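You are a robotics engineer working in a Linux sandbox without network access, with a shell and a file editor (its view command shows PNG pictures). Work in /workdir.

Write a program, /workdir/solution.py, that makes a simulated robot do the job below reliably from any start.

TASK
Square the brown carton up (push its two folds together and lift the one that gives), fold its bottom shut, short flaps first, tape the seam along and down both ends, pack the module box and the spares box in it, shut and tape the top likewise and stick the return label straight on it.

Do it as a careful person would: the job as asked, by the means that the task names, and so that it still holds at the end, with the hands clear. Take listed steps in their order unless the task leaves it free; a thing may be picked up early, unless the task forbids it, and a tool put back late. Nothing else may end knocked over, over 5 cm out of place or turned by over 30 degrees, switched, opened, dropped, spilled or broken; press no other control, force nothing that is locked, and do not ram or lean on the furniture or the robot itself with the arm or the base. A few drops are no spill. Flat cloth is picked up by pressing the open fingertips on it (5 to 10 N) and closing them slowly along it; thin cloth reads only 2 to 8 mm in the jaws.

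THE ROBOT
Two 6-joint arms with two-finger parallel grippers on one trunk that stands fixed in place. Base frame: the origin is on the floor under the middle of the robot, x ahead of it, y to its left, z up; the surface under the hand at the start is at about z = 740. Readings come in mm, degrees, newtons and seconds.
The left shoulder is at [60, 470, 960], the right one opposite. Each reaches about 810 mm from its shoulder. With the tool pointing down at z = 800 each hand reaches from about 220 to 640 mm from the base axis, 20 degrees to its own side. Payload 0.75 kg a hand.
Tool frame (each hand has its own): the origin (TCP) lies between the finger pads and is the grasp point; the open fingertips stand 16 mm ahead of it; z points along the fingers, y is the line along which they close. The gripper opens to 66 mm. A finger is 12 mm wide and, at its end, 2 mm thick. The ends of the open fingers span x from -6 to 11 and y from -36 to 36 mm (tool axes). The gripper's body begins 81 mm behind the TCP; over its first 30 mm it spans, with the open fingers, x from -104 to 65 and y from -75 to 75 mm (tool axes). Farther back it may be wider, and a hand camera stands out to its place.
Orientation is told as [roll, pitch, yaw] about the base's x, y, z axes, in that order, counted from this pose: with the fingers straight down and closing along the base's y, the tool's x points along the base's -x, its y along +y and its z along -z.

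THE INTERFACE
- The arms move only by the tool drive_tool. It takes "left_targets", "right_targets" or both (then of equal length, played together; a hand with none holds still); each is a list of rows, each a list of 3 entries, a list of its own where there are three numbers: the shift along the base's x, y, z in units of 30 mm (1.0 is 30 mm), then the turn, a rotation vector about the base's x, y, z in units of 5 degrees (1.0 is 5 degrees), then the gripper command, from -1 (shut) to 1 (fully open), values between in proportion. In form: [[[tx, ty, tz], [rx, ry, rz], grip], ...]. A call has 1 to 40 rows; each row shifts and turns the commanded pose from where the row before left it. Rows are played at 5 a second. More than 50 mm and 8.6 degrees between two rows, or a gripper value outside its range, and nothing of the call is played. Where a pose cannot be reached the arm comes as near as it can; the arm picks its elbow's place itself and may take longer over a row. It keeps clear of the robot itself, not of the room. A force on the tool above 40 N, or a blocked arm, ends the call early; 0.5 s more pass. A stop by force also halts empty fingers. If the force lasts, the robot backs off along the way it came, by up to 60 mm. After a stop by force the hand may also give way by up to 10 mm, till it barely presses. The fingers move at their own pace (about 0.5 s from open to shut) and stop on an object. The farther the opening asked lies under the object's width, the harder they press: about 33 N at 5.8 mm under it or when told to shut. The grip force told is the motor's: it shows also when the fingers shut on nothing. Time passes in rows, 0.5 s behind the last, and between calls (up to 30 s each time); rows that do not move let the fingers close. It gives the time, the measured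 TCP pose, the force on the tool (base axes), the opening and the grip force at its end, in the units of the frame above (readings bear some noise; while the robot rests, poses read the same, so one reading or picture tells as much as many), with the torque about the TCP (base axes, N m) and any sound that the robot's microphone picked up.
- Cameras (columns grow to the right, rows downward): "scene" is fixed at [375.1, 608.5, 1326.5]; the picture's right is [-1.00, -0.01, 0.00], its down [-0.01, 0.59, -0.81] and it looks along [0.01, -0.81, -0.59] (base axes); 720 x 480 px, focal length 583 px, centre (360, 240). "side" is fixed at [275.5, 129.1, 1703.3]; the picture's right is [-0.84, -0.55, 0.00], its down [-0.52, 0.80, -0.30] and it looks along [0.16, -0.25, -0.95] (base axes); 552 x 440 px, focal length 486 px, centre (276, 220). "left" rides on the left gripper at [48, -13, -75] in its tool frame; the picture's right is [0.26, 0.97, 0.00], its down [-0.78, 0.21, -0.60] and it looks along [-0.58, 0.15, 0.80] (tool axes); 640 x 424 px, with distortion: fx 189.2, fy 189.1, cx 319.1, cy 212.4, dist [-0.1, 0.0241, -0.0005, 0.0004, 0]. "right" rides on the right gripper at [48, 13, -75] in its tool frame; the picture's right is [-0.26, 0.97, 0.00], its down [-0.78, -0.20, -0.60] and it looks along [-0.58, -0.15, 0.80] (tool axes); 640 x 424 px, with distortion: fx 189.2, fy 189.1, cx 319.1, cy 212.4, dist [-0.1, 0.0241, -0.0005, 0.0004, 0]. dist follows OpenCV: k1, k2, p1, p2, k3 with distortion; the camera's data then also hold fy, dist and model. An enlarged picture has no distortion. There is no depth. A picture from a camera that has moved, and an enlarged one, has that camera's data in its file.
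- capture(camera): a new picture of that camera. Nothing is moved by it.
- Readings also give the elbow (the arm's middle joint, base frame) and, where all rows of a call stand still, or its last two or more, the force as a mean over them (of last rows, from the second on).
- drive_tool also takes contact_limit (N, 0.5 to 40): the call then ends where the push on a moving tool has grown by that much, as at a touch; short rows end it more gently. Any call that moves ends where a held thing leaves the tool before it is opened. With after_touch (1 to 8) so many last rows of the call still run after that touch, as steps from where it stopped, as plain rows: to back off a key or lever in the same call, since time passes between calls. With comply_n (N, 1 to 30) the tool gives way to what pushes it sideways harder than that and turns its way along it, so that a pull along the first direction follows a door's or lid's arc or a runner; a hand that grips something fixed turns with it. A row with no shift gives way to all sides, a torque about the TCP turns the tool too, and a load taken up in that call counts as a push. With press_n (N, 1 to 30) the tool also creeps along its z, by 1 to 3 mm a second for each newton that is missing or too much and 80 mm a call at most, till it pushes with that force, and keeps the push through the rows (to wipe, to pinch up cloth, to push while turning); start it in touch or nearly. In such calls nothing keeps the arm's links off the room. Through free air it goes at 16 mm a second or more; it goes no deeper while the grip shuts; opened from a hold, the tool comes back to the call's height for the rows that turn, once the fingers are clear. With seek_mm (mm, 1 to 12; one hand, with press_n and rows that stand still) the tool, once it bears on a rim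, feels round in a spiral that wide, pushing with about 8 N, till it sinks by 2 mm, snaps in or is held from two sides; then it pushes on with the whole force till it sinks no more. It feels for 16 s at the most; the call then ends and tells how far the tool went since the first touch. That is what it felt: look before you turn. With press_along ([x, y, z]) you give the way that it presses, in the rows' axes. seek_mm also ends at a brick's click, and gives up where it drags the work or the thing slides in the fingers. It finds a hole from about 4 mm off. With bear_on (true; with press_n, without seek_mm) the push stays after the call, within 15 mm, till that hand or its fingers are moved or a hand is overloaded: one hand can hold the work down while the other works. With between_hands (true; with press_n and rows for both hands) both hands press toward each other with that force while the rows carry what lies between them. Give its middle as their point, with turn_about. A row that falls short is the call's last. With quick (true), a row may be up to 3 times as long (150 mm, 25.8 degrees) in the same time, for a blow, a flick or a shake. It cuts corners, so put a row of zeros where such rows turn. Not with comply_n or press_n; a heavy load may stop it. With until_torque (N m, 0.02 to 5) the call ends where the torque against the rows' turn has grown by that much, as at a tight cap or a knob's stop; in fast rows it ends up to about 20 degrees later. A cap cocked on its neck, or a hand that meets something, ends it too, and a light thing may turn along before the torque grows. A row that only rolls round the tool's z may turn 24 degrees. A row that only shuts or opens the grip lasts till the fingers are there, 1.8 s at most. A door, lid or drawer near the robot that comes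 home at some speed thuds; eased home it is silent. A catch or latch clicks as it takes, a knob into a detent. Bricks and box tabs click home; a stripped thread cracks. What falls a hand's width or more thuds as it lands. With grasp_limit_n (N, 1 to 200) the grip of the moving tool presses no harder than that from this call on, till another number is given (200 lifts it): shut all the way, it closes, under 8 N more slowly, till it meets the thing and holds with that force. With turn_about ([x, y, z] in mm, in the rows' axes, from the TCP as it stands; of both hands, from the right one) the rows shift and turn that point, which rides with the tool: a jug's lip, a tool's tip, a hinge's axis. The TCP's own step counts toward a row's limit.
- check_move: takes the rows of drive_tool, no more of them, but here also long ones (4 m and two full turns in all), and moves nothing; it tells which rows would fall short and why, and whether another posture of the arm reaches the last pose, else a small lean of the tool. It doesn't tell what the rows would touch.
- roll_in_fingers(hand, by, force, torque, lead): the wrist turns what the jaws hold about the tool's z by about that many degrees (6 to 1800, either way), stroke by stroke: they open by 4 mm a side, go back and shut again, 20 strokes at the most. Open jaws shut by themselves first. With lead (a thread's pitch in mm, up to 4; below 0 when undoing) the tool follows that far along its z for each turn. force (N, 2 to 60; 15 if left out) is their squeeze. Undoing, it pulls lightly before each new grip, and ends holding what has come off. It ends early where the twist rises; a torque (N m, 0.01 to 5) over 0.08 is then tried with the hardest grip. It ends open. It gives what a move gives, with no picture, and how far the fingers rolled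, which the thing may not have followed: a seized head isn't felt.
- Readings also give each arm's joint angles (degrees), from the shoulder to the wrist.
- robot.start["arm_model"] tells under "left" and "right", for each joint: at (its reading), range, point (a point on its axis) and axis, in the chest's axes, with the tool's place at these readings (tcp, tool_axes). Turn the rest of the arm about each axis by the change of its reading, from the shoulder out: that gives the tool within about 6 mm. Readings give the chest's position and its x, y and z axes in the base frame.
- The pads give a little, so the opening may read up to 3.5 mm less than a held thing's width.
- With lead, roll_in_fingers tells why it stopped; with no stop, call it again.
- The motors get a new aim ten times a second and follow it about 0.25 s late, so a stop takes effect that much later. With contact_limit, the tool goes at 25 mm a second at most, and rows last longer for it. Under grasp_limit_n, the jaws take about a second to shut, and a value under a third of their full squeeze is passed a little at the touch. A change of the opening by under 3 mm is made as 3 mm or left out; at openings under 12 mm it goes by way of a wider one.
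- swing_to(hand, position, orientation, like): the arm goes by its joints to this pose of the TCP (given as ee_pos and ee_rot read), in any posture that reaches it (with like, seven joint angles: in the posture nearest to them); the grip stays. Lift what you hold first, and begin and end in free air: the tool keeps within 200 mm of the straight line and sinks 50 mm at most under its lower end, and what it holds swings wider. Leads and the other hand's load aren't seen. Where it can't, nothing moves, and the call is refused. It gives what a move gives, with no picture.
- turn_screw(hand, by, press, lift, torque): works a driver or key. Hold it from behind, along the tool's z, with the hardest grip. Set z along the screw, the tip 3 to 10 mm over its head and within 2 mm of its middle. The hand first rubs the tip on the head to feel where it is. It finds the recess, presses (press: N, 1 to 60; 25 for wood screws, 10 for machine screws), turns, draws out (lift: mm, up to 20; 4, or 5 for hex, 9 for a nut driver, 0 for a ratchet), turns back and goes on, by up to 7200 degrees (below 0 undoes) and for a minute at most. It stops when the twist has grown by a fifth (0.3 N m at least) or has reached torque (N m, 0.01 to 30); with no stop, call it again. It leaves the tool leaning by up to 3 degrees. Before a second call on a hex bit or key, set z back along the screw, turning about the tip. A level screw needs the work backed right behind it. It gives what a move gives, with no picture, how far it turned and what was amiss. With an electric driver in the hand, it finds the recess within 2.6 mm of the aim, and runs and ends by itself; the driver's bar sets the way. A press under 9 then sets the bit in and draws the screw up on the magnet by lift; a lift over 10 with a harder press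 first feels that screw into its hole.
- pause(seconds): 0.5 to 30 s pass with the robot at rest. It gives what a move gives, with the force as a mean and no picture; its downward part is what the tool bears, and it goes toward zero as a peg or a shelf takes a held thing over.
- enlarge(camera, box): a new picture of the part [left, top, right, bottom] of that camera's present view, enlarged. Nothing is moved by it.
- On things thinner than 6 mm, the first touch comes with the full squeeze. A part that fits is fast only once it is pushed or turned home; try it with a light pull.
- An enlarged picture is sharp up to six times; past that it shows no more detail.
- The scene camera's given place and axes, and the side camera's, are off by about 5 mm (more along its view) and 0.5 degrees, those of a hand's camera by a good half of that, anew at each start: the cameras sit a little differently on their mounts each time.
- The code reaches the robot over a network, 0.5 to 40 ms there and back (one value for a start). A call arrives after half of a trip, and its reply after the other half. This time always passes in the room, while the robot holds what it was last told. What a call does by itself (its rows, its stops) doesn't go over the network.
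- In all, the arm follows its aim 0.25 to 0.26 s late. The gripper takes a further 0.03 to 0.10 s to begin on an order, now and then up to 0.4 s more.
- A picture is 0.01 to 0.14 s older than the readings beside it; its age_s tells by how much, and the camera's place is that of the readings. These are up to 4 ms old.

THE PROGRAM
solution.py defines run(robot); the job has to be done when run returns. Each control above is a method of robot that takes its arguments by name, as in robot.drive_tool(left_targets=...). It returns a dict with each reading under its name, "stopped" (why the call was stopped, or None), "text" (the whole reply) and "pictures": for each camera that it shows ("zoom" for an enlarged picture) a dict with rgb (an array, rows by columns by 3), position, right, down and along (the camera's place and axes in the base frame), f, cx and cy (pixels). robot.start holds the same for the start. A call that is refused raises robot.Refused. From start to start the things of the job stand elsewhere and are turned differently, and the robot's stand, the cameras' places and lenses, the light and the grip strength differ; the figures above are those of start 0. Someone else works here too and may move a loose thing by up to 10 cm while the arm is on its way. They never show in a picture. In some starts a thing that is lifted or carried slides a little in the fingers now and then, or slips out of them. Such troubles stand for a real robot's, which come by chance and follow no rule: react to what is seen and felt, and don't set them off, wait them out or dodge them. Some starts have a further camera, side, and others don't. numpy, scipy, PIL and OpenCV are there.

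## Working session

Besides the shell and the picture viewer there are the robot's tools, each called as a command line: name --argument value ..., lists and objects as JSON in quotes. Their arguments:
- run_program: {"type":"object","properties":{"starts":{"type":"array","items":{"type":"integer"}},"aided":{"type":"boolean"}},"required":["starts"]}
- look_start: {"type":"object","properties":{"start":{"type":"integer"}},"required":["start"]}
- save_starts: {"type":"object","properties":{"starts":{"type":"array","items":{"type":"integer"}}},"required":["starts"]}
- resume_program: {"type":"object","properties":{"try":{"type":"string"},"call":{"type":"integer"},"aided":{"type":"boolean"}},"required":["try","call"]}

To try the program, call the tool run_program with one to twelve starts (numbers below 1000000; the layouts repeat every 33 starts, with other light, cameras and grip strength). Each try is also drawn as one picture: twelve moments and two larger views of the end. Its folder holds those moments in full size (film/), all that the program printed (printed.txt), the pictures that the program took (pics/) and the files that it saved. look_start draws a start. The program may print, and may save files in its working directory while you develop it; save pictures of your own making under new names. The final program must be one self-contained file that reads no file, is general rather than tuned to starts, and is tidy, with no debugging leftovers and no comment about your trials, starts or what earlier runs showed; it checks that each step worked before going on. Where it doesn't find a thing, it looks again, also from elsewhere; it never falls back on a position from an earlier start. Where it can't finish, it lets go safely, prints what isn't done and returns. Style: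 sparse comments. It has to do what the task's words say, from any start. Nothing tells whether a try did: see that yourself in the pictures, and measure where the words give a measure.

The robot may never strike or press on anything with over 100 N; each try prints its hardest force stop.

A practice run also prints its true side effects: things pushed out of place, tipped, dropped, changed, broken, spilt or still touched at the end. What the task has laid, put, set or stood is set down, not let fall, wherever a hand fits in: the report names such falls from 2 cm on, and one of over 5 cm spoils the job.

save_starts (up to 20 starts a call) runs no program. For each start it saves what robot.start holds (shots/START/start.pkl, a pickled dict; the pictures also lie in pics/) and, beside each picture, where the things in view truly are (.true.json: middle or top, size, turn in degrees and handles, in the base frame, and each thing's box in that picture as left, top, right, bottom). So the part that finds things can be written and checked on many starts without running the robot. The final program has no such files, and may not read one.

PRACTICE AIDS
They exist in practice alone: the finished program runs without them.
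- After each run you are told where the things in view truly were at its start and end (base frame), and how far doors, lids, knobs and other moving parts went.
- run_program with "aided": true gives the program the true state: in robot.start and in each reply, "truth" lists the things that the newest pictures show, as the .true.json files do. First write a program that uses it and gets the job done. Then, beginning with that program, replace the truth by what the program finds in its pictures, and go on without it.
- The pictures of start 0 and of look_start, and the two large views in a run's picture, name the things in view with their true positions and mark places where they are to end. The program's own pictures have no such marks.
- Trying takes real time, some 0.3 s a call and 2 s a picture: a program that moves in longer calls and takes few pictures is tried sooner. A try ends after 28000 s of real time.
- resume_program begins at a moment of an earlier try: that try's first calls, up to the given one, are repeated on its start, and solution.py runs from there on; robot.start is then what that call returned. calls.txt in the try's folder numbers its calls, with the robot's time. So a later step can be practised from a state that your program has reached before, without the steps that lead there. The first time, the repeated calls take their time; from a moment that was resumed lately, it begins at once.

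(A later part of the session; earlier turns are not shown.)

```bash
cd /workdir; cat src/base.py src/arm.py
```

```text
"""Erects, packs, tapes and labels a carton with two arms. Lengths are in mm, angles in degrees, forces in N."""
from contextlib import suppress

import cv2
import numpy as np
from scipy.spatial import cKDTree
from scipy.spatial.transform import Rotation

A = np.array
EX, EY, EZ = np.eye(3)
HANDS = ('left', 'right')
BENCH = 740.0
DOWN = np.diag([-1.0, 1.0, -1.0])
TIP = A([0, 0, 16.0])


class Trouble(Exception):
    """A step did not work."""


# ---------------------------------------------------------------- geometry

def other(h): return HANDS[h == 'left']
def sd(a): return np.sin(np.radians(a))
def cd(a): return np.cos(np.radians(a))
def norm(v): return np.linalg.norm(v, axis=-1)
def unit(v): return A(v, float) / norm(v)
def wrap(a, period=360.0): return (a + period / 2) % period - period / 2
def rv(v): return Rotation.from_rotvec(np.radians(v)).as_matrix()
def vr(R): return np.degrees(Rotation.from_matrix(R).as_rotvec())
def rx(a): return A([[1, 0, 0], [0, cd(a), -sd(a)], [0, sd(a), cd(a)]])
def ry(a): return A([[cd(a), 0, sd(a)], [0, 1, 0], [-sd(a), 0, cd(a)]])
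def rz(a): return A([[cd(a), -sd(a), 0], [sd(a), cd(a), 0], [0, 0, 1]])
def axes(z, y): return np.column_stack([np.cross(y, z), y, z])


def tf(p=(0, 0, 0), R=None):
    T = np.eye(4)
    T[:3, 3] = p
    if R is not None:
        T[:3, :3] = R
    return T


def inv(T): return tf(-T[:3, :3].T @ T[:3, 3], T[:3, :3].T)
def at(T, p): return np.asarray(p, float) @ T[:3, :3].T + T[:3, 3]
def up(T, z): return tf([0, 0, z]) @ T
def back(T, d): return T @ tf([0, 0, -d])
def tip(T): return at(T, TIP)
def nudge(T, x): return T @ tf(x[:3], rv(x[3:6]))
def place(x, z=BENCH): return tf([x[0], x[1], z], rz(x[2]))
def yaw_of(T): return np.degrees(np.arctan2(T[1, 0], T[0, 0]))
def turn_between(T0, T1): return vr(T1[:3, :3] @ T0[:3, :3].T)


def blend(T0, T1, s):
    return tf(T0[:3, 3] + s * (T1[:3, 3] - T0[:3, 3]), rv(s * turn_between(T0, T1)) @ T0[:3, :3])


def tool(p, head, tilt=0.0, roll=0.0):
    """Fingertips at p, leaning by `tilt` so that they point toward `head`; `roll` turns about the fingers."""
    R = rz(head) @ ry(-tilt) @ rz(roll) @ DOWN
    return tf(A(p, float) - 16 * R[:, 2], R)


def eye(p, dist, head, tilt, roll=0.0):
    """The tool pose whose camera sees p clear of the fingers, from that distance and direction."""
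    R = rz(head) @ ry(-tilt) @ rz(roll) @ DOWN
    S = R @ ry(10)
    return tf(A(p, float) - dist * R[:, 2] - S @ [48, 0, -75], S)


# ---------------------------------------------------------------- kinematics

SHOULDER = {'left': A([60.0, 470, 960]), 'right': A([60.0, -470, 960])}
TRUNK = A([186.0, 816])  # x and z of its upper front edge
PILLAR = 127.0, 905.0  # radius and top of what bears each shoulder
HULL = A([[x, s * y, z] for s in (-1, 1) for x, y, z in ((-6, 36, 16), (11, 36, 16), (0, 46, -12), (0, 52, -40), (0, 86, -85), (0, 86, -100), (55, 25, -68),
          (55, 25, -110), (-104, 15, -92), (-104, 15, -112), (-92, 22, -135), (34, 34, -150), (-34, 34, -150), (34, 34, -230), (-34, 34, -230))])
SIGN = {'left': -1, 'right': 1}
UPPER, FORE, HAND, BEND = np.hypot(300, 60), 300.0, 200.0, np.degrees(np.arctan2(60, 300))
LIMITS = A([[-175, -104, 2, -175, -105, -175], [175, 70, 178, 175, 126, 175]], float)
STIFF = np.radians([77, 265, 227, 45, 55, 20])
FRICTION = A([0.13, 0.65, 0.4, 0.18, 0.13, 0.17])


def chain(h, q):
    """The tool's pose, and a point and the direction of each joint's axis."""
    s = SIGN[h]
    R0 = rz(s * q[0])
    elbow = SHOULDER[h] + R0 @ ry(q[1]) @ [60, 0, 300]
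    R2 = R0 @ ry(q[1] + q[2])
    w = elbow + FORE * R2[:, 2]
    R3 = R2 @ rz(s * q[3])
    R = R3 @ ry(q[4]) @ rz(s * q[5])
    return (tf(w + HAND * R[:, 2], R), A([SHOULDER[h], SHOULDER[h], elbow, w, w, w]),
            A([s * EZ, R0[:, 1], R0[:, 1], s * R2[:, 2], R3[:, 1], s * R[:, 2]]))


def fk(h, q): return chain(h, q)[0]
def foot(h, error): return nudge(tf(SHOULDER[h]), error[6:12]) @ tf(-SHOULDER[h])


def ik(h, T, flip=False):
    s = SIGN[h]
    w = T[:3, 3] - HAND * T[:3, 2] - SHOULDER[h]
    d = norm(w)
    if not 100 < d < UPPER + FORE - 0.5:
        return None
    head, slope = np.degrees(np.arctan2([w[1], np.hypot(w[0], w[1])], [w[0], w[2]]))
    a, b = np.degrees(np.arccos([(UPPER**2 + d**2 - FORE**2) / (2 * UPPER * d),
                                 (UPPER**2 + FORE**2 - d**2) / (2 * UPPER * FORE)]))
    M = (rz(head) @ ry(slope - a + 180 - b)).T @ T[:3, :3]
    q4, q5, q6 = np.degrees(np.arctan2([M[1, 2], np.hypot(M[0, 2], M[1, 2]), M[2, 1]], [M[0, 2], M[2, 2], -M[2, 0]]))
    if flip:
        q4, q5, q6 = wrap(q4 + 180), -q5, wrap(q6 + 180)
    return A([s * head, slope - a - BEND, 180 - b + BEND, s * q4, q5, s * q6])


def follow(h, T, q0):
    """The joint angles for T that lie nearest to q0."""
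    q = ik(h, T)
    if q is None:
        return None
    both = q, q * [1, 1, 1, 1, -1, 1] + [0, 0, 0, 180, 0, 180]
    return min((q0 + wrap(c - q0) for c in both), key=lambda c: np.abs(c - q0).sum())


def dense(way, step=30.0, turn=8.0):
    out = way[:1]
    for T0, T1 in zip(way, way[1:]):
        n = int(max(norm(T1[:3, 3] - T0[:3, 3]) / step, norm(turn_between(T0, T1)) / turn)) + 1
        out += [blend(T0, T1, (i + 1) / n) for i in range(n - 1)] + [T1]
    return out


def ease(h, way):
    """How many degrees the joints have to spare along these poses, and whether the wrist is flipped for that."""
    way, best = dense(way), (-99.0, False)
    P = np.vstack([at(T, HULL) for T in way])
    off_body = min((P[:, ::2] - TRUNK).max(1).min(), np.maximum(norm((P - SHOULDER[h])[:, :2]) - PILLAR[0], P[:, 2] - PILLAR[1]).min())
    for flip in (False, True):
        Q = [ik(h, way[0], flip)]
        for T in way:
            if Q[-1] is not None:
                Q.append(follow(h, T, Q[-1]))
        if Q[-1] is None:
            break
        Q = A(Q)
        spare = min((Q - LIMITS[0]).min(), (LIMITS[1] - Q).min(), Q[:, 2].min() - BEND - 5,
                    45 - np.abs(np.diff(Q, axis=0)).max(), 2 * np.abs(Q[:, 4]).min() - 8, off_body)
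        best = max(best, (float(spare), flip))
        if spare > 10:
            break
    return best


def swing(h, q0, q1, floor, outline):
    """Joint angles from q0 to q1: the wrist goes round the shoulder, with the hand's outline above floor(points)."""
    wrists = [at(fk(h, q), [0, 0, -HAND]) - SHOULDER[h] for q in (q0, q1)]
    w0, w1 = (A([norm(w[:2]), w[2]]) for w in wrists)
    n = int(max(np.abs(q1 - q0).max() / 4, norm(w1 - w0) / 25)) + 1

    def angles(s, more):
        w = w0 + s * (w1 - w0) + more
        w *= min(1, (UPPER + FORE - 1) / norm(w))
        q = q0 + s * (q1 - q0)
        q[1:3] = ik(h, tf(SHOULDER[h] + [w[0], 0, w[1] + HAND]))[1:3]
        return q

    def lack(q):
        P = at(fk(h, q), outline)
        return np.maximum([150 - norm((P - SHOULDER[h])[:, :2]).min(), (floor(P) - P[:, 2]).max()], 0)

    def rise(s, more):
        return [angles(s, more * k) for k in np.arange(0, 1, 25 / max(norm(more), 25))]

    S, more = np.linspace(0, 1, n + 1), np.zeros((n + 1, 2))
    for _ in range(3):
        more += [lack(angles(s, m)) for s, m in zip(S, more)]
    more = (more - 25 * np.abs(np.arange(n + 1) - np.arange(n + 1)[:, None])[..., None]).max(1)
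    return A(rise(0, more[0]) + [angles(s, m) for s, m in zip(S, more)] + rise(1, more[-1])[::-1])


def lead(h, q, push, point, load):
    """How far the soft joints must be aimed ahead to bear the arm, a load and a push at a point of the tool."""
    T, P, ax = chain(h, q)

    def torque(p, force, n=6):
        return (ax * np.cross(p - P, force)).sum(1) * (np.arange(6) < n) / 1000

    return (torque(P[2], 5.5 * EZ, 2) + torque(P[3], 7 * EZ, 3) + torque(at(T, point), push)
            + torque(at(T, load[1]), load[0] * EZ)) / STIFF


# ---------------------------------------------------------------- moving the arms

HOME = {h: tool([400, -330 * SIGN[h], 990], 0) for h in HANDS}


class Arm:
    """One arm. `goal` is where the tool should truly be, `aim` is what the motors were told for that."""

    def __init__(self, side, reply):
        self.side, self.reply = side, reply
        self.camera, self.offset, self.foot = Camera(side), np.zeros(6), np.eye(4)
        self.bias, self.trim, self.way = np.zeros(6), np.zeros(6), np.zeros(6)
        self.push, self.point, self.load = np.zeros(3), TIP, (0, np.zeros(3))
        self.grip, self.adrift, self.outline = 1.0, False, OUTLINE
        self.q = self.joints()
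        self.goal = self.pose()
        self.aim = tf(self.goal[:3, 3] + [1, 0, 7.5], DOWN)

    def read(self):
        R = Rotation.from_euler('xyz', self.reply[self.side + '_ee_rot'], degrees=True).as_matrix()
        return tf(self.reply[self.side + '_ee_pos'], R @ DOWN)

    def joints(self):
        rough = np.delete(A(self.reply[self.side + '_joint angles'], float), 2)
        q = follow(self.side, self.read(), rough)
        return q if q is not None and np.abs(q - rough).max() < 0.5 else rough

    def reach(self, q): return self.foot @ fk(self.side, q)
    def pose(self): return self.reach(self.joints() + self.offset)
    def width(self): return self.reply[self.side + '_gripper_width']
    def gripping(self): return self.width() > 33 * (1 + self.grip) + 1
    def miss(self): return tip(self.pose()) - tip(self.goal)

    def bear(self, weight=0.0, points=np.zeros((0, 3))):
        """Allow for a held thing, given by points in the tool's frame."""
        self.load, self.outline = (weight, points.sum(0) / max(len(points), 1)), np.vstack([OUTLINE, points])

    def angles(self, T, near=None):
        q = follow(self.side, inv(self.foot) @ T, self.q if near is None else near)
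        if q is None:
            raise Trouble(f'the {self.side} arm does not reach that far')
        return q

    def calibrate(self):
        self.q = self.q + self.camera.error[:6] - self.offset
        self.offset, self.foot = self.camera.error[:6].copy(), foot(self.side, self.camera.error)
        self.goal = self.reach(self.q)

    def aim_for(self, q):
        ahead = lead(self.side, q, self.push, self.point, self.load) + FRICTION * self.way + self.bias + self.trim
        return fk(self.side, q - self.offset + ahead)

    def vet(self, way):
        q = self.q
        for T in way:
            q, last = self.angles(T, q), q
            if min((q - LIMITS[0]).min(), (LIMITS[1] - q).min()) < 0 or np.abs(q - last).max() > 45:
                raise Trouble(f'the {self.side} arm is at the end of a joint')

    def advance(self, T, push):
        q = self.angles(T)
        self.way = np.clip(self.way + (q - self.q) / 0.2, -1, 1)
        self.q, self.goal, self.push = q, T, push
        return self.aim_for(q)

    def relax(self):
        """Take the place where the tool is for its goal."""
        self.q = self.joints() + self.offset
        self.goal, self.push, self.way, self.trim = self.pose(), np.zeros(3), np.zeros(6), np.zeros(6)

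    def restart(self):
        """Carry on from where a stopped call has left the arm."""
        self.relax()
        self.aim, self.adrift = self.aim_for(self.q), True

    def correct(self, gain):
        """Learn from the miss at rest in free air; returns what is left of it, joint by joint."""
        e = self.angles(self.goal) - self.angles(self.pose())
        if self.adrift:
            self.aim, self.adrift = fk(self.side, self.angles(self.foot @ self.aim) - e), False
            return 0 * e
        if abs(self.q[4]) > 20:
            self.bias += gain * np.clip(e, -1, 1)
        return e


class Arms:
    def __init__(self, robot):
        self.robot, self.scene, self.heard = robot, Camera('scene'), ''
        self.arm = {h: Arm(h, robot.start) for h in HANDS}
        self.left, self.right = self.arm['left'], self.arm['right']

    def call(self, name, **args):
        try:
            reply = getattr(self.robot, name)(**args)
        except self.robot.Refused as why:
            raise Trouble(f'{name} was refused: {why}')
        if 'left_ee_pos' in reply:
            self.left.reply = self.right.reply = reply
        self.heard += str(reply.get('heard') or '')
        return reply

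    def go(self, left=None, right=None, gl=None, gr=None, fl=None, fr=None, step=30.0, turn=6.0, rows=1, hold=0, **more):
        """Move through the poses given for each hand, with grips gl, gr, while the pushes change to fl, fr."""
        ways, pushes = {}, {}
        for arm, way, grip, push in zip((self.left, self.right), (left, right), (gl, gr), (fl, fr)):
            if way is not None or grip is not None or push is not None:
                ways[arm] = [arm.goal] + (way if isinstance(way, list) else [arm.goal if way is None else way])
                pushes[arm] = arm.push, arm.push if push is None else A(push, float)
                arm.grip = arm.grip if grip is None else grip
        poses = []
        for i in range(max(map(len, ways.values())) - 1):
            legs = {arm: (way[min(i, len(way) - 1)], way[min(i + 1, len(way) - 1)]) for arm, way in ways.items()}
            n = max(max(rows, norm(b[:3, 3] - a[:3, 3]) / step, norm(turn_between(a, b)) / turn) for a, b in legs.values())
            n = int(np.ceil(n - 1e-6))
            poses += [{arm: blend(a, b, (j + 1) / n) for arm, (a, b) in legs.items()} for j in range(n)]
        steps = [{arm: (T, pushes[arm][0] + (pushes[arm][1] - pushes[arm][0]) * (i + 1) / len(poses))
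                  for arm, T in row.items()} for i, row in enumerate(poses)]
        for arm in ways:
            arm.vet([row[arm] for row in poses])
        played = [r for row in steps + steps[-1:] * hold for r in self.rows(row)]
        for i in range(0, len(played), 40):
            targets = {arm.side + '_targets': [row[arm] for row in played[i:i + 40]] for arm in ways}
            self.check(self.call('drive_tool', **targets, **more), ways)

    @staticmethod
    def rows(row):
        moves = {}
        for arm, (T, push) in row.items():
            aim = arm.advance(T, push)
            moves[arm], arm.aim = (aim[:3, 3] - arm.aim[:3, 3], turn_between(arm.aim, aim)), aim
        n = int(max(max(norm(d) / 49, norm(r) / 8.4) for d, r in moves.values())) + 1
        return [{arm: [(d / 30 / n).tolist(), (r / 5 / n).tolist(), float(arm.grip)] for arm, (d, r) in moves.items()}] * n

    def check(self, reply, arms):
        if reply['stopped']:
            self.left.restart()
            self.right.restart()
            raise Trouble(reply['stopped'])
        if 'out of reach' in reply['text']:
            far = max(norm(arm.miss()) for arm in arms) > 12
            for arm in arms:
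                arm.restart()
            if far:
                raise Trouble('an arm fell short of its goal')
        for arm in arms:
            arm.q = follow(arm.side, inv(arm.foot) @ arm.goal, arm.joints() + arm.offset)

    def move(self, h, way=None, grip=None, push=None, **more):
        self.go(**{h: way, 'g' + h[0]: grip, 'f' + h[0]: push}, **more)

    def hop(self, arm, q):
        """A short move by the joints, for where the wrist passes its singular posture."""
        arm.way = np.zeros(6)
        T = arm.aim_for(q)
        angles = Rotation.from_matrix(T[:3, :3] @ DOWN).as_euler('xyz', degrees=True)
        reply = self.call('swing_to', hand=arm.side, position=T[:3, 3].tolist(), orientation=angles.tolist(),
                          like=np.insert(q - arm.offset, 2, 0).tolist())
        arm.aim, arm.goal, arm.q = T, arm.reach(q), q
        self.check(reply, [arm])

    def route(self, h, way, floor):
        """Joint angles over all things, or above `floor`, to the start of the way, in the wrist posture that suits all of it."""
        arm = self.arm[h]
        way = [inv(arm.foot) @ T for T in way]
        spare, flip = ease(h, way)
        if spare < 1:
            raise Trouble(f'the {h} arm cannot get there')
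        return swing(h, arm.q, ik(h, way[0], flip), self.room().floor if floor is None else lambda P: floor, arm.outline)

    def apart(self, **paths):
        """The gap between what the arms sweep on these routes; an arm without one stands still."""
        return gap(*(arm_cloud(h, [*paths[h][::2], paths[h][-1]] if h in paths else [arm.q], arm.outline) for h, arm in self.arm.items()))

    def enter(self, floor=None, **ways):
        """Go to the start of each hand's way: together, one after the other, or with one hand making way first."""
        paths = {h: self.route(h, way, floor) for h, way in ways.items()}
        if len(paths) > 1 and self.apart(**paths) < 40:
            ends = {h: Q[-1:] for h, Q in paths.items()}
            gaps = {h: min(self.apart(**{h: paths[h]}), self.apart(**{**paths, h: ends[h]})) for h in HANDS}
            h = max(HANDS, key=gaps.get)
            if gaps[h] < min(35, self.apart() - 5, self.apart(**ends) - 5):
                home = {h: self.route(h, [HOME[h]], None) for h in HANDS}
                h = max(HANDS, key=lambda h: self.apart(**{h: home[h]}))
                self.travel({h: home[h]})
                h, floor = other(h), None
            for h in (h, other(h)):
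                self.travel({h: self.route(h, ways[h], floor)})
        else:
            self.travel(paths)

    def travel(self, paths):
        rest = {}
        for h, Q in paths.items():
            arm = self.arm[h]
            arm.trim = np.zeros(6)
            if Q[0, 4] * Q[-1, 4] < 0 or np.abs(Q[:, 4]).min() < 4:
                near = np.flatnonzero(np.abs(Q[:, 4]) < 10)
                i, j = near[0], min(near[-1] + 1, len(Q) - 1)
                if i:
                    self.move(h, [arm.reach(q) for q in Q[:i]])
                self.hop(arm, Q[j])
                Q = Q[j:]
            rest[h] = [arm.reach(q) for q in Q]
        self.go(**rest, hold=1)
        for h in paths:
            self.arm[h].correct(0.15)

    def settle(self, *hands, within=1.2):
        """Trim the aim till the hands rest on their goals."""
        for _ in range(3):
            off = [arm for arm in map(self.arm.get, hands)
                   if max(norm(arm.miss()), norm(turn_between(arm.goal, arm.pose()))) > within]
            if not off:
                return
            for arm in off:
                e = np.clip(arm.correct(0), -3, 3)
                turning = np.abs(e) > 0.12
                arm.trim += e * np.where(turning & (e * arm.way < 0), 0.5, 1)
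                arm.way = np.where(turning, np.sign(e), arm.way)
            self.go(**{arm.side: arm.goal for arm in off}, hold=1)

    def feel(self, h):
        """Lower the fingertips till they bear on something; returns their height there."""
        arm = self.arm[h]
        free = arm.miss()[2]
        for _ in range(12 if free < 10 else 0):
            self.move(h, up(arm.goal, -1.5), hold=1)
            if arm.miss()[2] > free + 1.6:
                return tip(arm.pose())[2]
        raise Trouble(f'the {h} hand does not find the bench')

    def listen(self):
        """The sounds since the last time of listening."""
        heard, self.heard = self.heard, ''
        return heard

    def look(self, h):
        picture, arm = self.call('capture', camera=h)['pictures'][h], self.arm.get(h)
        return View(picture, arm.camera, arm.joints(), arm.read()) if arm else View(picture, self.scene)
```

```bash
cd /workdir; W=190 ./L 122_start25 218 252; ls runs/122_start25* runs/122_start25*/pics | head -70
```

```text
[218] HELD tape gun m0.80 [0.9 -1.1 4.9] [0.7 0.7 0.3] err centre [6 5 -3] handle [7 4 -5]
[219] tape:1739 r [437 -446 896] e[-103 -138 -159] 85d F[2 1 -12] w21.7
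[220] tape:1739 r [538 -311 1053] e[-1 -3 -2] 1d F[-2 0 -1] w21.7
[223] HELD tape gun m0.82 [0.6 0.7 -2.9] [0.5 -1.2 0.1] err centre [3 1 -6] handle [3 2 -6]
[224] tape:1744 r [542 -312 995] e[-2 -1 -1] 1d F[-2 1 -1] w21.7
[225] tape:1745 r [543 -311 994] e[-1 0 -2] 1d F[0 0 -1] w21.7
[226] tape:1745 r [546 -311 996] e[1 0 1] F[-6 -1 -3] w21.7
[227] tape:1745 r [544 -311 994] e[0 0 -2] F[3 0 -2] w21.7
[228] tape:1746 r [533 -298 993] e[0 0 -3] F[16 0 -6] w21.7
[229] tape:1748 l [334 -76 914] e[8 6 1] 2d F[-2 3 20] o | r [528 -295 994] e[-5 3 -1] 1d F[18 -4 -5] w21.8 heard: rip
[230] tape:1749 r [529 -294 1026] e[-4 4 -2] 2d F[7 -3 -11] w21.8 heard: rip
[231] tape:1750 l [334 -76 914] e[8 6 1] 2d F[2 -2 20] o | r [526 -288 1062] e[1 0 -3] F[4 -1 -10] w21.8 heard: rip
[232] tape:1752 r [494 -251 1073] e[1 1 0] F[13 2 -2] w21.7
[233] tape:1753 r [493 -253 1071] e[1 -1 -2] F[12 2 4] w21.7
[234] tape:1754 r [426 -179 1083] e[-4 4 -4] 1d F[9 4 5] w21.7 heard: rip, rip
[235] tape:1755 l [326 -81 940] e[-1 1 -3] 1d F[1 -2 -7] o
[236] tape:1756 l [359 -36 945] e[3 1 2] F[-8 9 0] w33.0
[237] tape:1757 l [358 -36 915] e[1 0 4] F[1 -1 6] w33.1
[238] tape:1758 l [358 -36 915] e[2 0 3] 1d F[2 -2 20] w33.3
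[239] tape:1759 r [234 31 1067] e[-12 8 -2] 3d F[0 -11 -3] w21.7 heard: rip, rip, rip, rip
[240] tape:1760 l [359 -35 914] e[3 1 3] 1d F[5 -5 23] w33.1 | r [200 77 1023] e[-1 3 7] 1d F[2 -11 -4] w21.7
[241] tape:1762 r [208 69 1020] e[0 2 5] 1d F[-7 24 -2] w21.7 heard: rip
[242] tape:1763 r [198 73 1008] e[-10 6 24] 6d F[-6 6 10] w21.7
[243] tape:1764 r [188 88 990] e[-3 3 6] 1d F[2 -18 -5] w21.7
[244] tape:1767 r [192 80 972] e[-202 222 -181] 55d F[1 -13 -4] w21.7 stopped: stopped in row 3 (right hand): the force on the tool passed its limit at 40 N 
[244] TROUBLE stopped in row 3 (right hand): the force on the tool passed its limit at 40 N 
[247] MARK let_go
[248] let_go:1953 l [359 -34 958] e[0 2 -7] 1d F[1 -1 -7] w33.0
[249] let_go:1953 r [148 79 998] e[0 1 0] 1d F[2 -10 -7] w21.7
[250] put_ba:1464 l [401 333 987] e[1 3 -3] F[10 -4 1] w33.0
[251] put_ba:1464 r [428 -303 847] e[9 7 37] 6d F[2 0 1] w21.7 heard: snap
[252] put_ba:1464 r [417 -312 806] e[-2 -2 -5] 1d F[0 -2 2] w21.7
runs/122_start25:
calls.txt
film
film.png
log.pkl
log.txt
pics
printed.txt
solution.py

runs/122_start25/pics:
000_left.json
000_left.png
000_right.json
000_right.png
000_scene.json
000_scene.png
000_side.json
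000_side.png
002_left.json
002_left.png
003_right.json
003_right.png
006_left.json
006_left.png
007_right.json
007_right.png
008_scene.json
008_scene.png
012_left.json
012_left.png
013_right.json
013_right.png
016_left.json
016_left.png
017_right.json
017_right.png
018_scene.json
018_scene.png
021_left.json
021_left.png
022_right.json
022_right.png
026_left.json
026_left.png
027_right.json
027_right.png
031_left.json
031_left.png
032_right.json
032_right.png
038_left.json
038_left.png
039_right.json
039_right.png
040_scene.json
040_scene.png
043_left.json
043_left.png
044_right.json
044_right.png
045_scene.json
045_scene.png
051_left.json
051_left.png
052_right.json
052_right.png
064_left.json
064_left.png
065_right.json
```

```bash
cd /workdir; ls runs/122_start25/pics | grep png | awk '$1+0>=215 && $1+0<=262' | tr '\n' ' '; cat dev/st.py; cat src/hook.py | head -160
```

```text
225_left.png 226_right.png 227_scene.png 232_left.png 233_right.png 234_scene.png 239_left.png 240_right.png 241_scene.png 245_right.png 249_right.png 250_left.png 251_scene.png import glob, time, sys, json
from PIL import Image
for f in 'base view shape see arm ways plan know job hook'.split(): exec(open(f'/workdir/src/{f}.py').read())
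np.set_printoptions(suppress=True, linewidth=220, precision=1)
def rundir(run): return glob.glob(f'/workdir/runs/{run}*')[0]
def state(run, n):
    S = pickle.load(open(rundir(run) + '/log.pkl', 'rb'))[1]
    d = thaw([s for s in S.values() if pickle.loads(s)[0] == n][0])[2]
    job = object.__new__(Job); job.__dict__.update(d); return job
def sees(run): return thaw(open(rundir(run) + '/log.pkl', 'rb').read())[0]
def pics(run):
    shots = pickle.load(open(rundir(run) + '/log.pkl', 'rb'))[2]
    files = sorted(glob.glob(rundir(run) + '/pics/*.png'), key=lambda f: int(f.split('/')[-1].split('_')[0]))[-len(shots):]
    assert all(f.endswith(c + '.png') for f, (_, c) in zip(files, shots))
    return {n: f for f, (n, _) in zip(files, shots)}
def rgb(f): return A(Image.open(f).convert('RGB'))
def lit(run, views):
    P = pics(run)
    for v in views: v.rgb = rgb(P[v.n])
    return views
def sheet(ims, cols, out='/tmp/o.png'):
    h, w = max(i.shape[0] for i in ims), max(i.shape[1] for i in ims); W = np.zeros((h * -(-len(ims) // cols), w * cols, 3), np.uint8)
    for k, i in enumerate(ims): W[k // cols * h:k // cols * h + i.shape[0], k % cols * w:k % cols * w + i.shape[1]] = i
    Image.fromarray(W).save(out)


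# ======== development hooks
import pickle, time, traceback, base64, zlib, copy, io
np.set_printoptions(suppress=True, linewidth=200)
class Dev:
    n = 0; log = []; now = {}; out = None; states = {}; STATE = None; override = (); last = 99; pics = 0; tries = 3; first = 0; instead = None; watch = (); shots = []; quiet = False
def say(*a):
    if Dev.out is None: Dev.out = open('log.txt', 'w')
    t = ' '.join(map(str, a)).replace('. ', ' ').replace('.]', ']').replace('[ ', '[')
    while '  ' in t: t = t.replace('  ', ' ')
    print(f'[{Dev.n}]', t.replace('[ ', '['), file=Dev.out, flush=True)
_call = Arms.call
def call(self, name, **k):
    Dev.n += 1
    r = _call(self, name, **k)
    Dev.reply = r
    if name == 'capture': Dev.shots.append((Dev.n, k['camera']))
    if name == 'capture': Dev.now.update({t['name']: t for t in r.get('truth', [])})
    if name in ('drive_tool', 'swing_to'):
        Dev.now = {}
        hs = [h for h in HANDS if h + '_targets' in k or k.get('hand') == h]
        extra = [f'{a}: {b}'[:150] for a, b in r.items() if not any(w in a for w in ('_ee_', 'contact_force', 'moment', 'gripper_width', 'grip_force', 'joint', 'elbow', 'chest', 'text', 'clock', 'truth', 'pictures', 'mean force', 'so far', 'stopped in')) and b is not None]
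        if 'out of reach' in r['text']: extra.append(r['text'][r['text'].index('out of reach'):][:160].replace('\n', ' '))
        fr = [f for f in traceback.extract_stack() if f.name not in ('call', 'go', 'move', 'enter', 'travel', 'hop', 'settle', 'approach', 'stand_by', 'find', 'feel')][-1]
        say(f'{fr.name[:6]}:{fr.lineno}', 'hop' if name == 'swing_to' else '', ' | '.join(f"{h[0]} {tip(self.arm[h].pose()).round()} e{self.arm[h].miss().round()} {norm(turn_between(self.arm[h].goal, self.arm[h].pose())):.0f}d F{A(r[h + '_contact_force']).round()} w{r[h + '_gripper_width']}" for h in hs), *extra)
        if fr.name in Dev.watch and not Dev.now:
            Dev.n += 1; Dev.shots.append((Dev.n, 'scene')); t = true_carton({t['name']: t for t in _call(self, 'capture', camera='scene')['truth']})
            if t: say('   true', t[0][:3, 3].round(), f'yaw{yaw_of(t[0]):.0f} rise{np.degrees(np.arcsin(t[0][2, 0])):.0f} a{t[1]:.0f}', *(f'{k}{v[1]:.0f}' for k, v in t[2].items() if abs(v[1]) > 3))
    return r
Arms.call = call
_look = Arms.look
def look(self, h):
    v = _look(self, h); v.n = Dev.n; return v
Arms.look = look
NAMES = {'brown carton': 'fw', **{f'brown carton {n} wall': n[0] + 'w' for n in ('left', 'right', 'back')},
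         **{f'brown carton {n} {e} flap': n[0] + e[0] for n in ('left', 'right', 'back', 'front') for e in ('top', 'bottom')}}
def true_carton(now):
    t = {NAMES[n]: v for n, v in now.items() if n in NAMES}
    if len(t) < 3: return None
    a = ([t[n]['now'] for n in ('lw', 'rw') if n in t] + [180 - t[n]['now'] for n in ('bw',) if n in t] + [90])[0]
    c = [A([-100, 0, 3.5]), A([100, 0, 3.5])]; c += [c[1] + 140 * A([cd(a), 0, sd(a)]), c[0] + 140 * A([cd(a), 0, sd(a)])]
    M, hinge = {}, {}
    for i, n in enumerate('frbl'):
        p, q = c[i], c[(i + 1) % 4]; u = unit(q - p); m = np.cross(u, EY); H = 44 if i % 2 else 48
        W = tf((p + q) / 2 - 1.75 * m - (c[0] + c[2]) / 2, np.column_stack([u, EY, m])); M[n + 'w'] = W[:3, 3]
        for e, s in (('b', -1), ('t', 1)):
            hinge[n + e] = at(W, [0, s * H, 0])
            if n + e in t: M[n + e] = at(W @ tf([0, s * H, 0], rx(s * t[n + e]['now'])), [0, s * 36, 0])
    P, Q = A([M[n] for n in t]), A([t[n]['centre'] for n in t], float)
    R = Rotation.align_vectors(Q - Q.mean(0), P - P.mean(0))[0].as_matrix(); B = tf(Q.mean(0) - R @ P.mean(0), R)
    return B, a, {n: (at(B, p), t[n]['now'] if n in t else np.nan) for n, p in hinge.items()}
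def true_x(thing, now):
    if thing.name == 'carton':
        r = true_carton(now)
        if r is None: return None, ''
        B, a, flaps = r; state = getattr(thing, 'state', 'flat')
        if state in ('flat', 'lying'):
            C = B @ tf([-70 * cd(a), 0, -3.5 - 70 * sd(a)]); x = A([*C[:2, 3], yaw_of(C), a, 0, 0, 0, 0])
            return x[:len(thing.x)], f'z{C[2, 3]:.0f} a{a:.0f} up{B[2, 2]:.2f}'
        x = A([*B[:2, 3], thing.x[2] + wrap(yaw_of(B) - thing.x[2], 180), a if B[2, 1] < 0 else 180 - a, 0, 0, 0, 0]); U = place(x, B[2, 3] + 46)
        for i, p in enumerate(([0, -72, 0], [102, 0, 0], [0, 72, 0], [-102, 0, 0])): x[4 + i] = min(flaps.values(), key=lambda f: norm(f[0] - at(U, p)))[1]
        return x, f'z{B[2, 3]:.0f} up{B[2, 1]:.3f}'
    g = now.get({'tape gun': 'blue tape gun', 'label feeder': 'return label', 'label': 'return label'}.get(thing.name, thing.name))
    if g is None: return None, ''
    return A([*g['centre'][:2], thing.x[2] + wrap(g['yaw'] - thing.x[2], thing.period)]), f"z{g['centre'][2]:.0f} t{g['tilt']}"
def light(views):
    out = []
    for v in views:
        w = copy.copy(v); w.rgb = w.sorted = None; w.camera = copy.deepcopy(v.camera); out.append(w)
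    return out
_locate = Watcher.locate
def locate(self, thing, views, within=130):
    e = dict(n=Dev.n, thing=copy.deepcopy(thing), others=copy.deepcopy(self.things(thing)), views=light(views), now=dict(Dev.now))
    ok = _locate(self, thing, views, within); x, note = true_x(thing, Dev.now); e.update(true=x, got=thing.x.copy()); Dev.log.append(e)
    if ok or not Dev.quiet: say('SEE', thing.name, getattr(thing, 'state', ''), thing.x.round(), f'm{thing.match:.2f} s{thing.score:.0f}', '' if ok else 'LOST', *(('err', (thing.x - x).round(), note) if x is not None else ()))
    if x is not None and (getattr(thing, 'state', thing.name) in Dev.override): thing.x = np.where(np.isnan(x), thing.x, x); return True
    return ok
Watcher.locate = locate
_likeliest = Watcher.likeliest
def likeliest(self, views, variants, within=130):
    if len(variants) == 1: return _likeliest(self, views, variants, within)
    global say
    keep, said = say, []
    say = lambda *a: said.append(a)
    try: t = _likeliest(self, views, variants, within)
    finally: say = keep
    say(*said[variants.index(t) if t else 0], 'of', [int(v.score) for v in variants]); return t
Watcher.likeliest = likeliest
_in_hand = Watcher.in_hand
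def in_hand(self, h, thing, grip, *cameras):
    G = _in_hand(self, h, thing, grip, *cameras); D = G @ inv(grip); g = Dev.now.get({'tape gun': 'blue tape gun'}.get(thing.name, thing.name)); T = self.arm[h].pose() @ G
    note = ''
    if g and 'gun' in thing.name: note = f"err centre {((at(T, [0, 0, 29]) - g['centre']) @ T[:3, :3]).round()} handle {((at(T, [-93, -16, 29]) - g['handles'][0]) @ T[:3, :3]).round()}"
    elif thing.name == 'label':
        g = Dev.now.get('return label'); note = g and f"err {(T[:3, 3] - g['centre']).round()} yaw {wrap(yaw_of(T) - g['yaw'], 180):.0f} tilt {np.degrees(np.arccos(T[2, 2])):.0f} vs {g['tilt']}"
    elif g: note = f"err {(at(T, [0, 0, thing.size[2] / 2]) - g['centre']).round()} yaw {wrap(yaw_of(T) - g['yaw'], 180):.0f} tilt {g['tilt']}"
    say('HELD', thing.name, f'm{thing.match:.2f}', D[:3, 3].round(1), vr(D[:3, :3]).round(1), note); return G
Watcher.in_hand = in_hand
class Loader(pickle.Unpickler):
    def find_class(self, module, name): return globals()[name] if name in ('Arm', 'Camera', 'Thing', 'Tube', 'View', 'Held') else super().find_class(module, name)
class Saver(pickle.Pickler):
    def reducer_override(self, o):
        if type(o).__name__ in ('Arm', 'Camera', 'Thing', 'Tube', 'View', 'Held'):
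            import types
            return types.SimpleNamespace, (), {**{k: v for k, v in o.__dict__.items() if k != 'reply'}, 'cls': type(o).__name__}
        return NotImplemented
def freeze(o):
    f = io.BytesIO(); Saver(f).dump(o); return f.getvalue()
def thaw(data):
    import types
    memo = {}
    def fix(o):
        if isinstance(o, types.SimpleNamespace):
            if id(o) not in memo:
                n = memo[id(o)] = object.__new__(globals()[o.cls]); n.__dict__.update({k: fix(v) for k, v in o.__dict__.items() if k != 'cls'})
            return memo[id(o)]
        if isinstance(o, dict): return {k: fix(v) for k, v in o.items()}
        return type(o)(map(fix, o)) if isinstance(o, (list, tuple)) else o
    keep = pickle.loads(data); return fix(keep)
def keep(job): Dev.states[Dev.n] = freeze((Dev.n, Dev.i, {k: v for k, v in job.__dict__.items() if k not in ('robot', 'reply')}))
def marked(name):
    f = getattr(Job, name)
    def g(self, *a, **k):
        if Dev.n not in Dev.states: keep(self)
        say('MARK', name); return f(self, *a, **k)
    setattr(Job, name, g)
for _name in ('touch_folds', 'fold_short_flaps', 'tape', 'let_go'): marked(_name)
def run(robot):
    job = Job(robot)
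    if Dev.STATE:
        Dev.n, Dev.first, d = thaw(zlib.decompress(base64.b64decode(Dev.STATE))); job.__dict__.update(d)
        for arm in job.arm.values(): arm.reply = robot.start
    try:
        for i, (what, step) in list(enumerate(job.steps()))[Dev.first:Dev.last + 1]:
            Dev.i = i; keep(job); say('STEP', i, what)
            if i == Dev.first and Dev.instead: step = lambda: Dev.instead(job)
            for job.attempt in range(Dev.tries):
                try:
                    if job.attempt: job.let_go()
                    if job.attempt and i: job.review()
                    step(); break
                except Trouble as why:
                    where = ' '.join(f'{f.name}:{f.lineno}' for f in traceback.extract_tb(why.__traceback__)[1:])
                    print(f'[{Dev.n}] {i} {str(why)[:110]}'); say('TROUBLE', str(why)[:100], where); job.looks()
            else:
                with suppress(Trouble): job.let_go()
                print('Not done', i); return
    except Exception: say('CRASH', traceback.format_exc()); raise
    finally: open('log.pkl', 'wb').write(freeze((Dev.log, Dev.states, Dev.shots)))
def only_tape(job):
    job.tape(); job.carton = Tube(job.carton.state, job.carton.x, 90, [90] * 4, taped=True); job.find(job.carton)
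```

```bash
cd /workdir; cat src/shape.py src/know.py
```

```text
# ---------------------------------------------------------------- shapes

CUBE = A([[x, y, z] for x in (-1, 1) for y in (-1, 1) for z in (-1, 1)], float)[
    [[0, 1, 3, 2], [4, 6, 7, 5], [0, 4, 5, 1], [2, 3, 7, 6], [0, 2, 6, 4], [1, 5, 7, 3]]]
TINTED = colours(*COLOURS[:7])
SURFACES = {'card': (colours('card', 'tape'), TINTED - colours('card', 'tape')),
            'pink': (colours('pink'), TINTED - colours('pink')),
            'green': (colours('green'), TINTED - colours('green')),
            'blue': (colours('blue'), TINTED - colours('blue', 'pale')),
            'tape': (colours('tape'), TINTED - colours('tape')),
            'dark': (colours('dark'), colours('bench')),
            'white': (colours('white', 'grey'), colours('dark', 'bench', 'card', 'tape')),
            'other': (colours(), colours())}
INSIDE, OUTSIDE = A(list(SURFACES.values())).transpose(1, 0, 2)


def block(centre, size): return CUBE * A(size) / 2 + centre


def drum(centre, radius, z0, z1, n=20):
    a = np.arange(n + 1) * 360 / n
    low, high = (np.column_stack([centre[0] + radius * cd(a), centre[1] + radius * sd(a), 0 * a + z]) for z in (z0, z1))
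    return A([[low[i], low[i + 1], high[i + 1], high[i]] for i in range(n)] +
             [[[*centre[:2], z1], *high[i:i + 3]] for i in range(0, n, 2)])


def rims(faces, gap):
    """Points along the edges of these faces."""
    ends = zip(faces.reshape(-1, 3), np.roll(faces, -1, 1).reshape(-1, 3))
    return np.vstack([np.linspace(a, b, int(norm(b - a) / gap) + 1, endpoint=False) for a, b in ends])


def cloud(faces, gap): return np.unique(rims(faces, gap).round(), axis=0)


def circle(centre, radius):
    a = np.arange(0, 360, 18)
    return np.column_stack([cd(a), sd(a)]) * radius + centre


def border(centre, size):
    corners = A([[-1, -1], [1, -1], [1, 1], [-1, 1], [-1, -1]]) * A(size) / 2 + centre
    return np.vstack([np.linspace(a, b, int(norm(b - a) * 16 / sum(size)) + 2, endpoint=False) for a, b in zip(corners, corners[1:])])


class Thing:
    """A thing on the bench at `x` (x, y, yaw). `parts` are its faces, `stencil` is how it looks from above."""

    def __init__(self, name, period, parts, stencil=(), level=17.0):
        self.name, self.period, self.parts, self.stencil, self.level = name, period, parts, stencil, level
        self.x, self.sigma = None, A([15.0, 15, 8])
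        self.kinds = np.concatenate([[list(SURFACES).index(kind)] * len(faces) for kind, faces in parts])
        self.local = np.concatenate([faces for _, faces in parts])

    def pose(self, x=None): return place(self.x if x is None else x)
    def faces(self, x): return at(self.pose(x), self.local)


def box(name, colour, size):
    size = A(size, float)
    thing = Thing(name, 180, [(colour, block([0, 0, size[2] / 2], size))],
                  [(colours(colour), border(0, size[:2] - 3)), (colours(colour, 'white', 'grey'), border(0, size[:2] - 30)),
                   (SURFACES[colour][1], border(0, size[:2] + 40))], size[2] * 0.7)
    thing.size = size
    return thing


ROLLER, ROLL, HANDLE = A([141.5, -51, 0]), A([35, 9, 0]), A([-89.5, -17.5, 0])


def tape_gun():
    mid = A([0, 0, 29])
    strip = block(mid, [105, 1, 48]) @ rz(-42).T + [112, -3, 0]
    plate = A([[[-45, -30, 2], [135, -58, 2], [60, 30, 2], [-45, 12, 2]]], float)
    return Thing('tape gun', 360,
                 [('blue', block(HANDLE + mid, [128, 19.5, 30])), ('tape', drum(ROLL, 53.8, 5, 53)), ('blue', drum(ROLL, 37, 52, 53.5)),
                  ('other', drum(ROLLER, 12.5, 5, 53, 8)), ('other', strip), ('other', plate)],
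                 [(colours('tape'), circle(ROLL[:2], 47)), (colours('blue'), circle(ROLL[:2], 22)),
                  (colours('blue'), border(HANDLE[:2], (110, 6))), (SURFACES['blue'][1], border(HANDLE[:2] - [15, 0], (135, 60)))], 45.0)


def label_feeder():
    return Thing('label feeder', 360, [('dark', block([0, 37, 37], [118, 108, 74])), ('white', block([0, 0, 75], [64.5, 101, 0.4]))],
                 [(colours('white', 'grey'), border(0, (52, 88))), (colours('dark'), border([0, 44], (96, 76))[10:]),
                  (TINTED, border([0, 20], (165, 185)))], 75.0)


def return_label(high=0.0, x=None):
    label = Thing('label', 180, [('white', block([0, 0, high], [64.5, 101, 0.4]))],
                  [(colours('white', 'grey'), border(0, (52, 88))), (TINTED, border(0, (76, 112)))], high)
    label.x = A(x)
    return label


def flat_carton(x=None):
    carton = Thing('carton', 180, [('card', block([69.5, 0, 6], [335, 238, 8]))],
                   [(colours('card'), border([70, 0], (315, 218))), (SURFACES['card'][1], border([70, 0], (360, 262)))], 10.0)
    carton.x, carton.state = x, 'flat'
    return carton


class Tube(Thing):
    """The opened carton. Behind its place, `x` has the angle of its walls, then how far the flaps at its
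    free end are folded in: those at -y, +x, +y and -x."""

    def __init__(self, state, x, square=90.0, flaps=(0, 0, 0, 0), taped=False):
        self.name, self.state, self.taped, self.period = 'carton', state, taped, 180
        self.x = A([*x[:3], square, *flaps], float)
        self.sigma = A([15, 15, 8, 0 if state == 'upright' or taped else 6] + [0 if state == 'lying' or taped else 10] * 4, float)
        self.kinds = np.zeros(72, int)
        size = A([207, 240 if state == 'lying' else 147])
        self.stencil, self.level = [(SURFACES['card'][0], border(0, size - 20)), (SURFACES['card'][1], border(0, size + 50))], 10.0

    def middle(self, x=None):
        x = self.x if x is None else x
        if self.state == 'lying':
            return place(x) @ tf([70 * cd(x[3]), 0, 3.5 + 70 * sd(x[3])], rx(90))
        return up(place(x), 120 if self.state == 'inverted' else 51.5)

    def rim(self, x=None): return up(self.middle(x), 48)

    def face(self, yaw):
        """Of the two equal ways to name the carton's sides, take the one nearer to that yaw."""
        if abs(wrap(self.x[2] - yaw)) > 90:
            self.x[4:] = np.roll(self.x[4:], 2)
        self.x[2] = yaw + wrap(self.x[2] - yaw, 180)

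    def faces(self, x):
        corners = A([[u * 100 + v * 70 * cd(x[3]), v * 70 * sd(x[3]), 0] for u, v in ((-1, -1), (1, -1), (1, 1), (-1, 1))])
        out, M = [], self.middle(x)
        for i, (p, q) in enumerate(zip(corners, np.roll(corners, -1, 0))):
            u, length, high = unit(q - p), norm(q - p), 44.5 if i % 2 else 48
            wall = M @ tf((p + q) / 2 + 1.75 * np.cross(u, EZ), np.column_stack([u, np.cross(EZ, u), EZ]))
            out.append(at(wall, block(0, [length + 2, 3.5, 2 * high])))
            for s, a in ((1, x[4 + i]), (-1, 90 if self.state == 'upright' else 0)):
                out.append(at(wall @ tf([0, 0, s * high], rx(-s * a)), block([0, 0, s * (119 - high) / 2], [length - 4, 3.5, 119 - high])))
        return np.concatenate(out)


def variants(carton):
    """The states that the carton may have got into."""
    x, state = carton.x[:3], carton.state
    if state in ('flat', 'lying'):
        return [flat_carton(x), *(Tube('lying', x, a) for a in (20, 50, 85)), Tube('inverted', x, 85)]
    if carton.taped:
        return [Tube('upright', x)] if state == 'inverted' else []
    return [Tube(state, x, 88, flaps * 2) for flaps in ((-25, 0), (0, 50), (55, 85), (90, 90))] + [
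        Tube(state, x, 88, (a, 85, 70 - a, 85)) for a in (10, 60)] + [Tube(state, x, 60)] * (state == 'inverted')


class Held(Thing):
    """A thing that rides with the tool; `x` is how it has slid in the fingers."""

    def __init__(self, thing, hand, in_hand, pitch):
        super().__init__(thing.name, thing.period, thing.parts)
        self.hand, self.in_hand, self.x, self.sigma = hand, in_hand, A([0, 0, 0, 0, pitch, 0.0]), A([5, 1, 5, 1, 6, 1.0])

    def pose(self, x=None): return nudge(self.hand, self.x if x is None else x) @ self.in_hand


BODY = cloud(np.vstack([block([0, 0, -94], [36, 146, 32]), block([47.5, 0, -87.5], [35, 60, 45]),
                        block([-61, 0, -117.5], [86, 48, 45]), block([0, 0, -170], [60, 60, 120])]), 20)


def hand_cloud(way, opening=0.0):
    fingers = [[x, s * (opening / 2 + 2 + 0.445 * min(d, 70)), 16 - d] for d in range(0, 90, 14) for s in (-1, 1) for x in (-4 - d / 7, 9 + d / 10)]
    return np.vstack([at(T, np.vstack([BODY, fingers])) for T in dense(way, 25, 12)])


OUTLINE = hand_cloud([np.eye(4)], 66)


def arm_cloud(h, Q, outline=OUTLINE):
    """Points on the whole arm at each of these joint angles."""
    out = []
    for T, P, _ in (chain(h, q) for q in Q):
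        links = np.vstack([np.linspace(P[0], P[2], 7), np.linspace(P[2], P[3], 7)])
        out += [at(T, outline), (links[:, None] + 40 * np.vstack([np.eye(3), -np.eye(3)])).reshape(-1, 3)]
    return np.vstack(out)


def swept(h, way, outline=OUTLINE):
    return arm_cloud(h, [q for q in (ik(h, T) for T in dense(way, 40, 15)) if q is not None], outline)


def gap(P, Q): return min(cKDTree(P).query(Q, distance_upper_bound=100)[0].min(), 100)

# ---------------------------------------------------------------- keeping track of things

SURVEY = [(((400, 220), 400, -10, 10, 0), ((380, -200), 400, 20, 10, 0)),
          (((400, 120), 400, -40, 25, 80), ((400, -170), 400, 80, 30, 50)),
          (((420, 100), 400, -10, 30, -70), ((400, -170), 380, 100, 35, -70)),
          (((400, -80), 400, -90, 30, -90), ((460, -480), 360, 0, 8, 0)),
          (((400, -120), 400, -80, 35, 0), ((450, -450), 380, -10, 25, 90)),
          (((400, -80), 380, -100, 40, 110), ((400, -300), 400, 100, 30, 150)),
          (((350, 20), 330, -50, 5, 90), ((400, -350), 380, 60, 35, 0))]


class Watcher(Arms):
    def __init__(self, robot):
        super().__init__(robot)
        self.carton, self.gun, self.feeder = flat_carton(), tape_gun(), label_feeder()
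        self.boxes = [box('module box', 'pink', (160, 52, 30)), box('spares box', 'green', (95, 50, 32))]
        self.away = []

    def things(self, *without):
        gone = [t.name for t in (*without, *self.away)]
        return [t for t in (self.carton, *self.boxes, self.gun, self.feeder) if t.name not in gone]

    def room(self, *without): return Room(self.unknown, self.things(*without))
    def looks(self): return [self.look(camera) for camera in (*HANDS, 'scene')]

    def tour(self, floor=None, higher=0):
        views = []
        for i, pair in enumerate(SURVEY):
            self.enter(floor, **{h: [eye([*p, BENCH + higher], *r)] for h, (p, *r) in zip(HANDS, pair)})
            views += self.looks() if i in (1, 3) else [self.look(h) for h in HANDS]
        return views

    def survey(self):
        """Find all things, and from them what is amiss in the arms and cameras."""
        cameras, things = [self.left.camera, self.right.camera, self.scene], self.things()
        for higher in (0, 50):
            views = self.tour(920, higher)
            for camera in cameras:
                camera.balance([v.rgb for v in views if v.camera is camera])
            align(views, things[:4])
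            for thing in things:
                thing.x, thing.match = spot(views, thing)
            if min(t.match for t in things) > 0.35:
                fit(views, things, cameras)
                if min(t.match for t in things) > 0.5:
                    break
        else:
            raise Trouble(f'the {min(things, key=lambda t: t.match).name} is not to be seen')
        for arm in self.arm.values():
            arm.calibrate()
        self.front, self.unknown = heights(views, things)
        self.station = plan_station(self.room(self.carton, *self.boxes), self.front)

    def locate(self, thing, views, within=130):
        """Fit the thing to these views, from its last place and else from where it is spotted; tells if it was seen."""
        old, results = thing.x, []
        for afresh in (False, True):
            if afresh:
                x, share = spot(views, thing, old, within)
                if share < 0.35:
                    break
                thing.x = np.r_[x[:2], old[2] + wrap(x[2] - old[2], thing.period), old[3:]]
            fit(views, [thing], others=self.things(thing))
            results.append((thing.support * thing.match, thing.match, thing.x))
            if thing.match > 0.8:
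                break
        thing.score, thing.match, x = max(results, key=lambda r: r[0])
        thing.x = x if thing.match > 0.5 else old
        return thing.match > 0.5

    def likeliest(self, views, variants, within=130):
        """The variant of a thing that fits best, if any does; the first is the one expected."""
        found = [t for t in variants if self.locate(t, views, within)]
        return max(found, key=lambda t: t.score * (1.1 if t is variants[0] else 1), default=None)

    def lookout(self, h, thing, avoid=None):
        return easiest(h, lookouts(h, thing.faces(thing.x).mean((0, 1))), 12, self.room(), avoid)

    def stand_by(self, h, thing, way=()):
        """Bring that hand where it sees the thing and leaves the other one free to go its way."""
        busy = self.arm[other(h)]
        self.enter(**{h: self.lookout(h, thing, swept(busy.side, way or [busy.goal], busy.outline))})

    def find(self, thing, *variants):
        """Look for a thing from both sides, and else everywhere; returns the variant of it that fits best."""
        h = HANDS[int(thing.x[1] > 0)]
        first = self.lookout(h, thing)
        self.enter(**{h: first, other(h): self.lookout(other(h), thing, swept(h, first))})
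        for within in (250, 999):
            found = self.likeliest(self.looks() if within < 999 else self.tour(higher=70), [thing, *variants], within)
            if found:
                return found
        raise Trouble(f'the {thing.name} is not to be seen')

    def review(self):
        """See which state the carton is in."""
        seen = self.find(self.carton, *variants(self.carton))
        self.carton = flat_carton(seen.x[:3]) if seen.state == 'lying' and seen.x[3] < 7 else seen

    def confirm(self, thing):
        """A last look before the hand touches the thing."""
        old = thing.x
        if self.locate(thing, self.looks()) and norm(thing.x[:3] - old[:3]) > 10:
            raise Trouble(f'the {thing.name} has moved')
        thing.x = old

    def approach(self, thing, plan, idle=None):
        """Go to the start of the ways that plan() gives, and from there plan again with a new look at the thing."""
        ways = plan()
        for i in range(4):
            x, taken = thing.x, dict(ways)
            if idle:
                busy = self.arm[other(idle)]
                taken[idle] = self.lookout(idle, thing, swept(busy.side, ways[busy.side], busy.outline))
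            self.enter(**taken)
            if not self.locate(thing, self.looks()):
                self.find(thing)
            elif norm(thing.x[:3] - x[:3]) < 2 * i:
                thing.x = x
                return ways
            ways = plan()
            if all(norm(way[0][:3, 3] - self.arm[h].goal[:3, 3]) < 25 and norm(turn_between(way[0], self.arm[h].goal)) < 14
                   for h, way in ways.items()):
                self.enter(0, **ways)
                return ways
        raise Trouble(f'the {thing.name} does not stay in one place')

    def in_hand(self, h, thing, grip, *cameras):
        """The thing's pose in the tool's frame, from the expected one."""
        views = [self.look(camera) for camera in (h, *cameras)]
        guesses = [Held(thing, views[0].hand(), grip, pitch) for pitch in (0, -9, 9)]
        for held in guesses:
            fit(views, [held], others=self.things())
        held = max(guesses, key=lambda t: t.support * t.match * (1.1 if t is guesses[0] else 1))
        thing.match = held.match
        return inv(held.hand) @ held.pose() if held.match > 0.5 else grip
```

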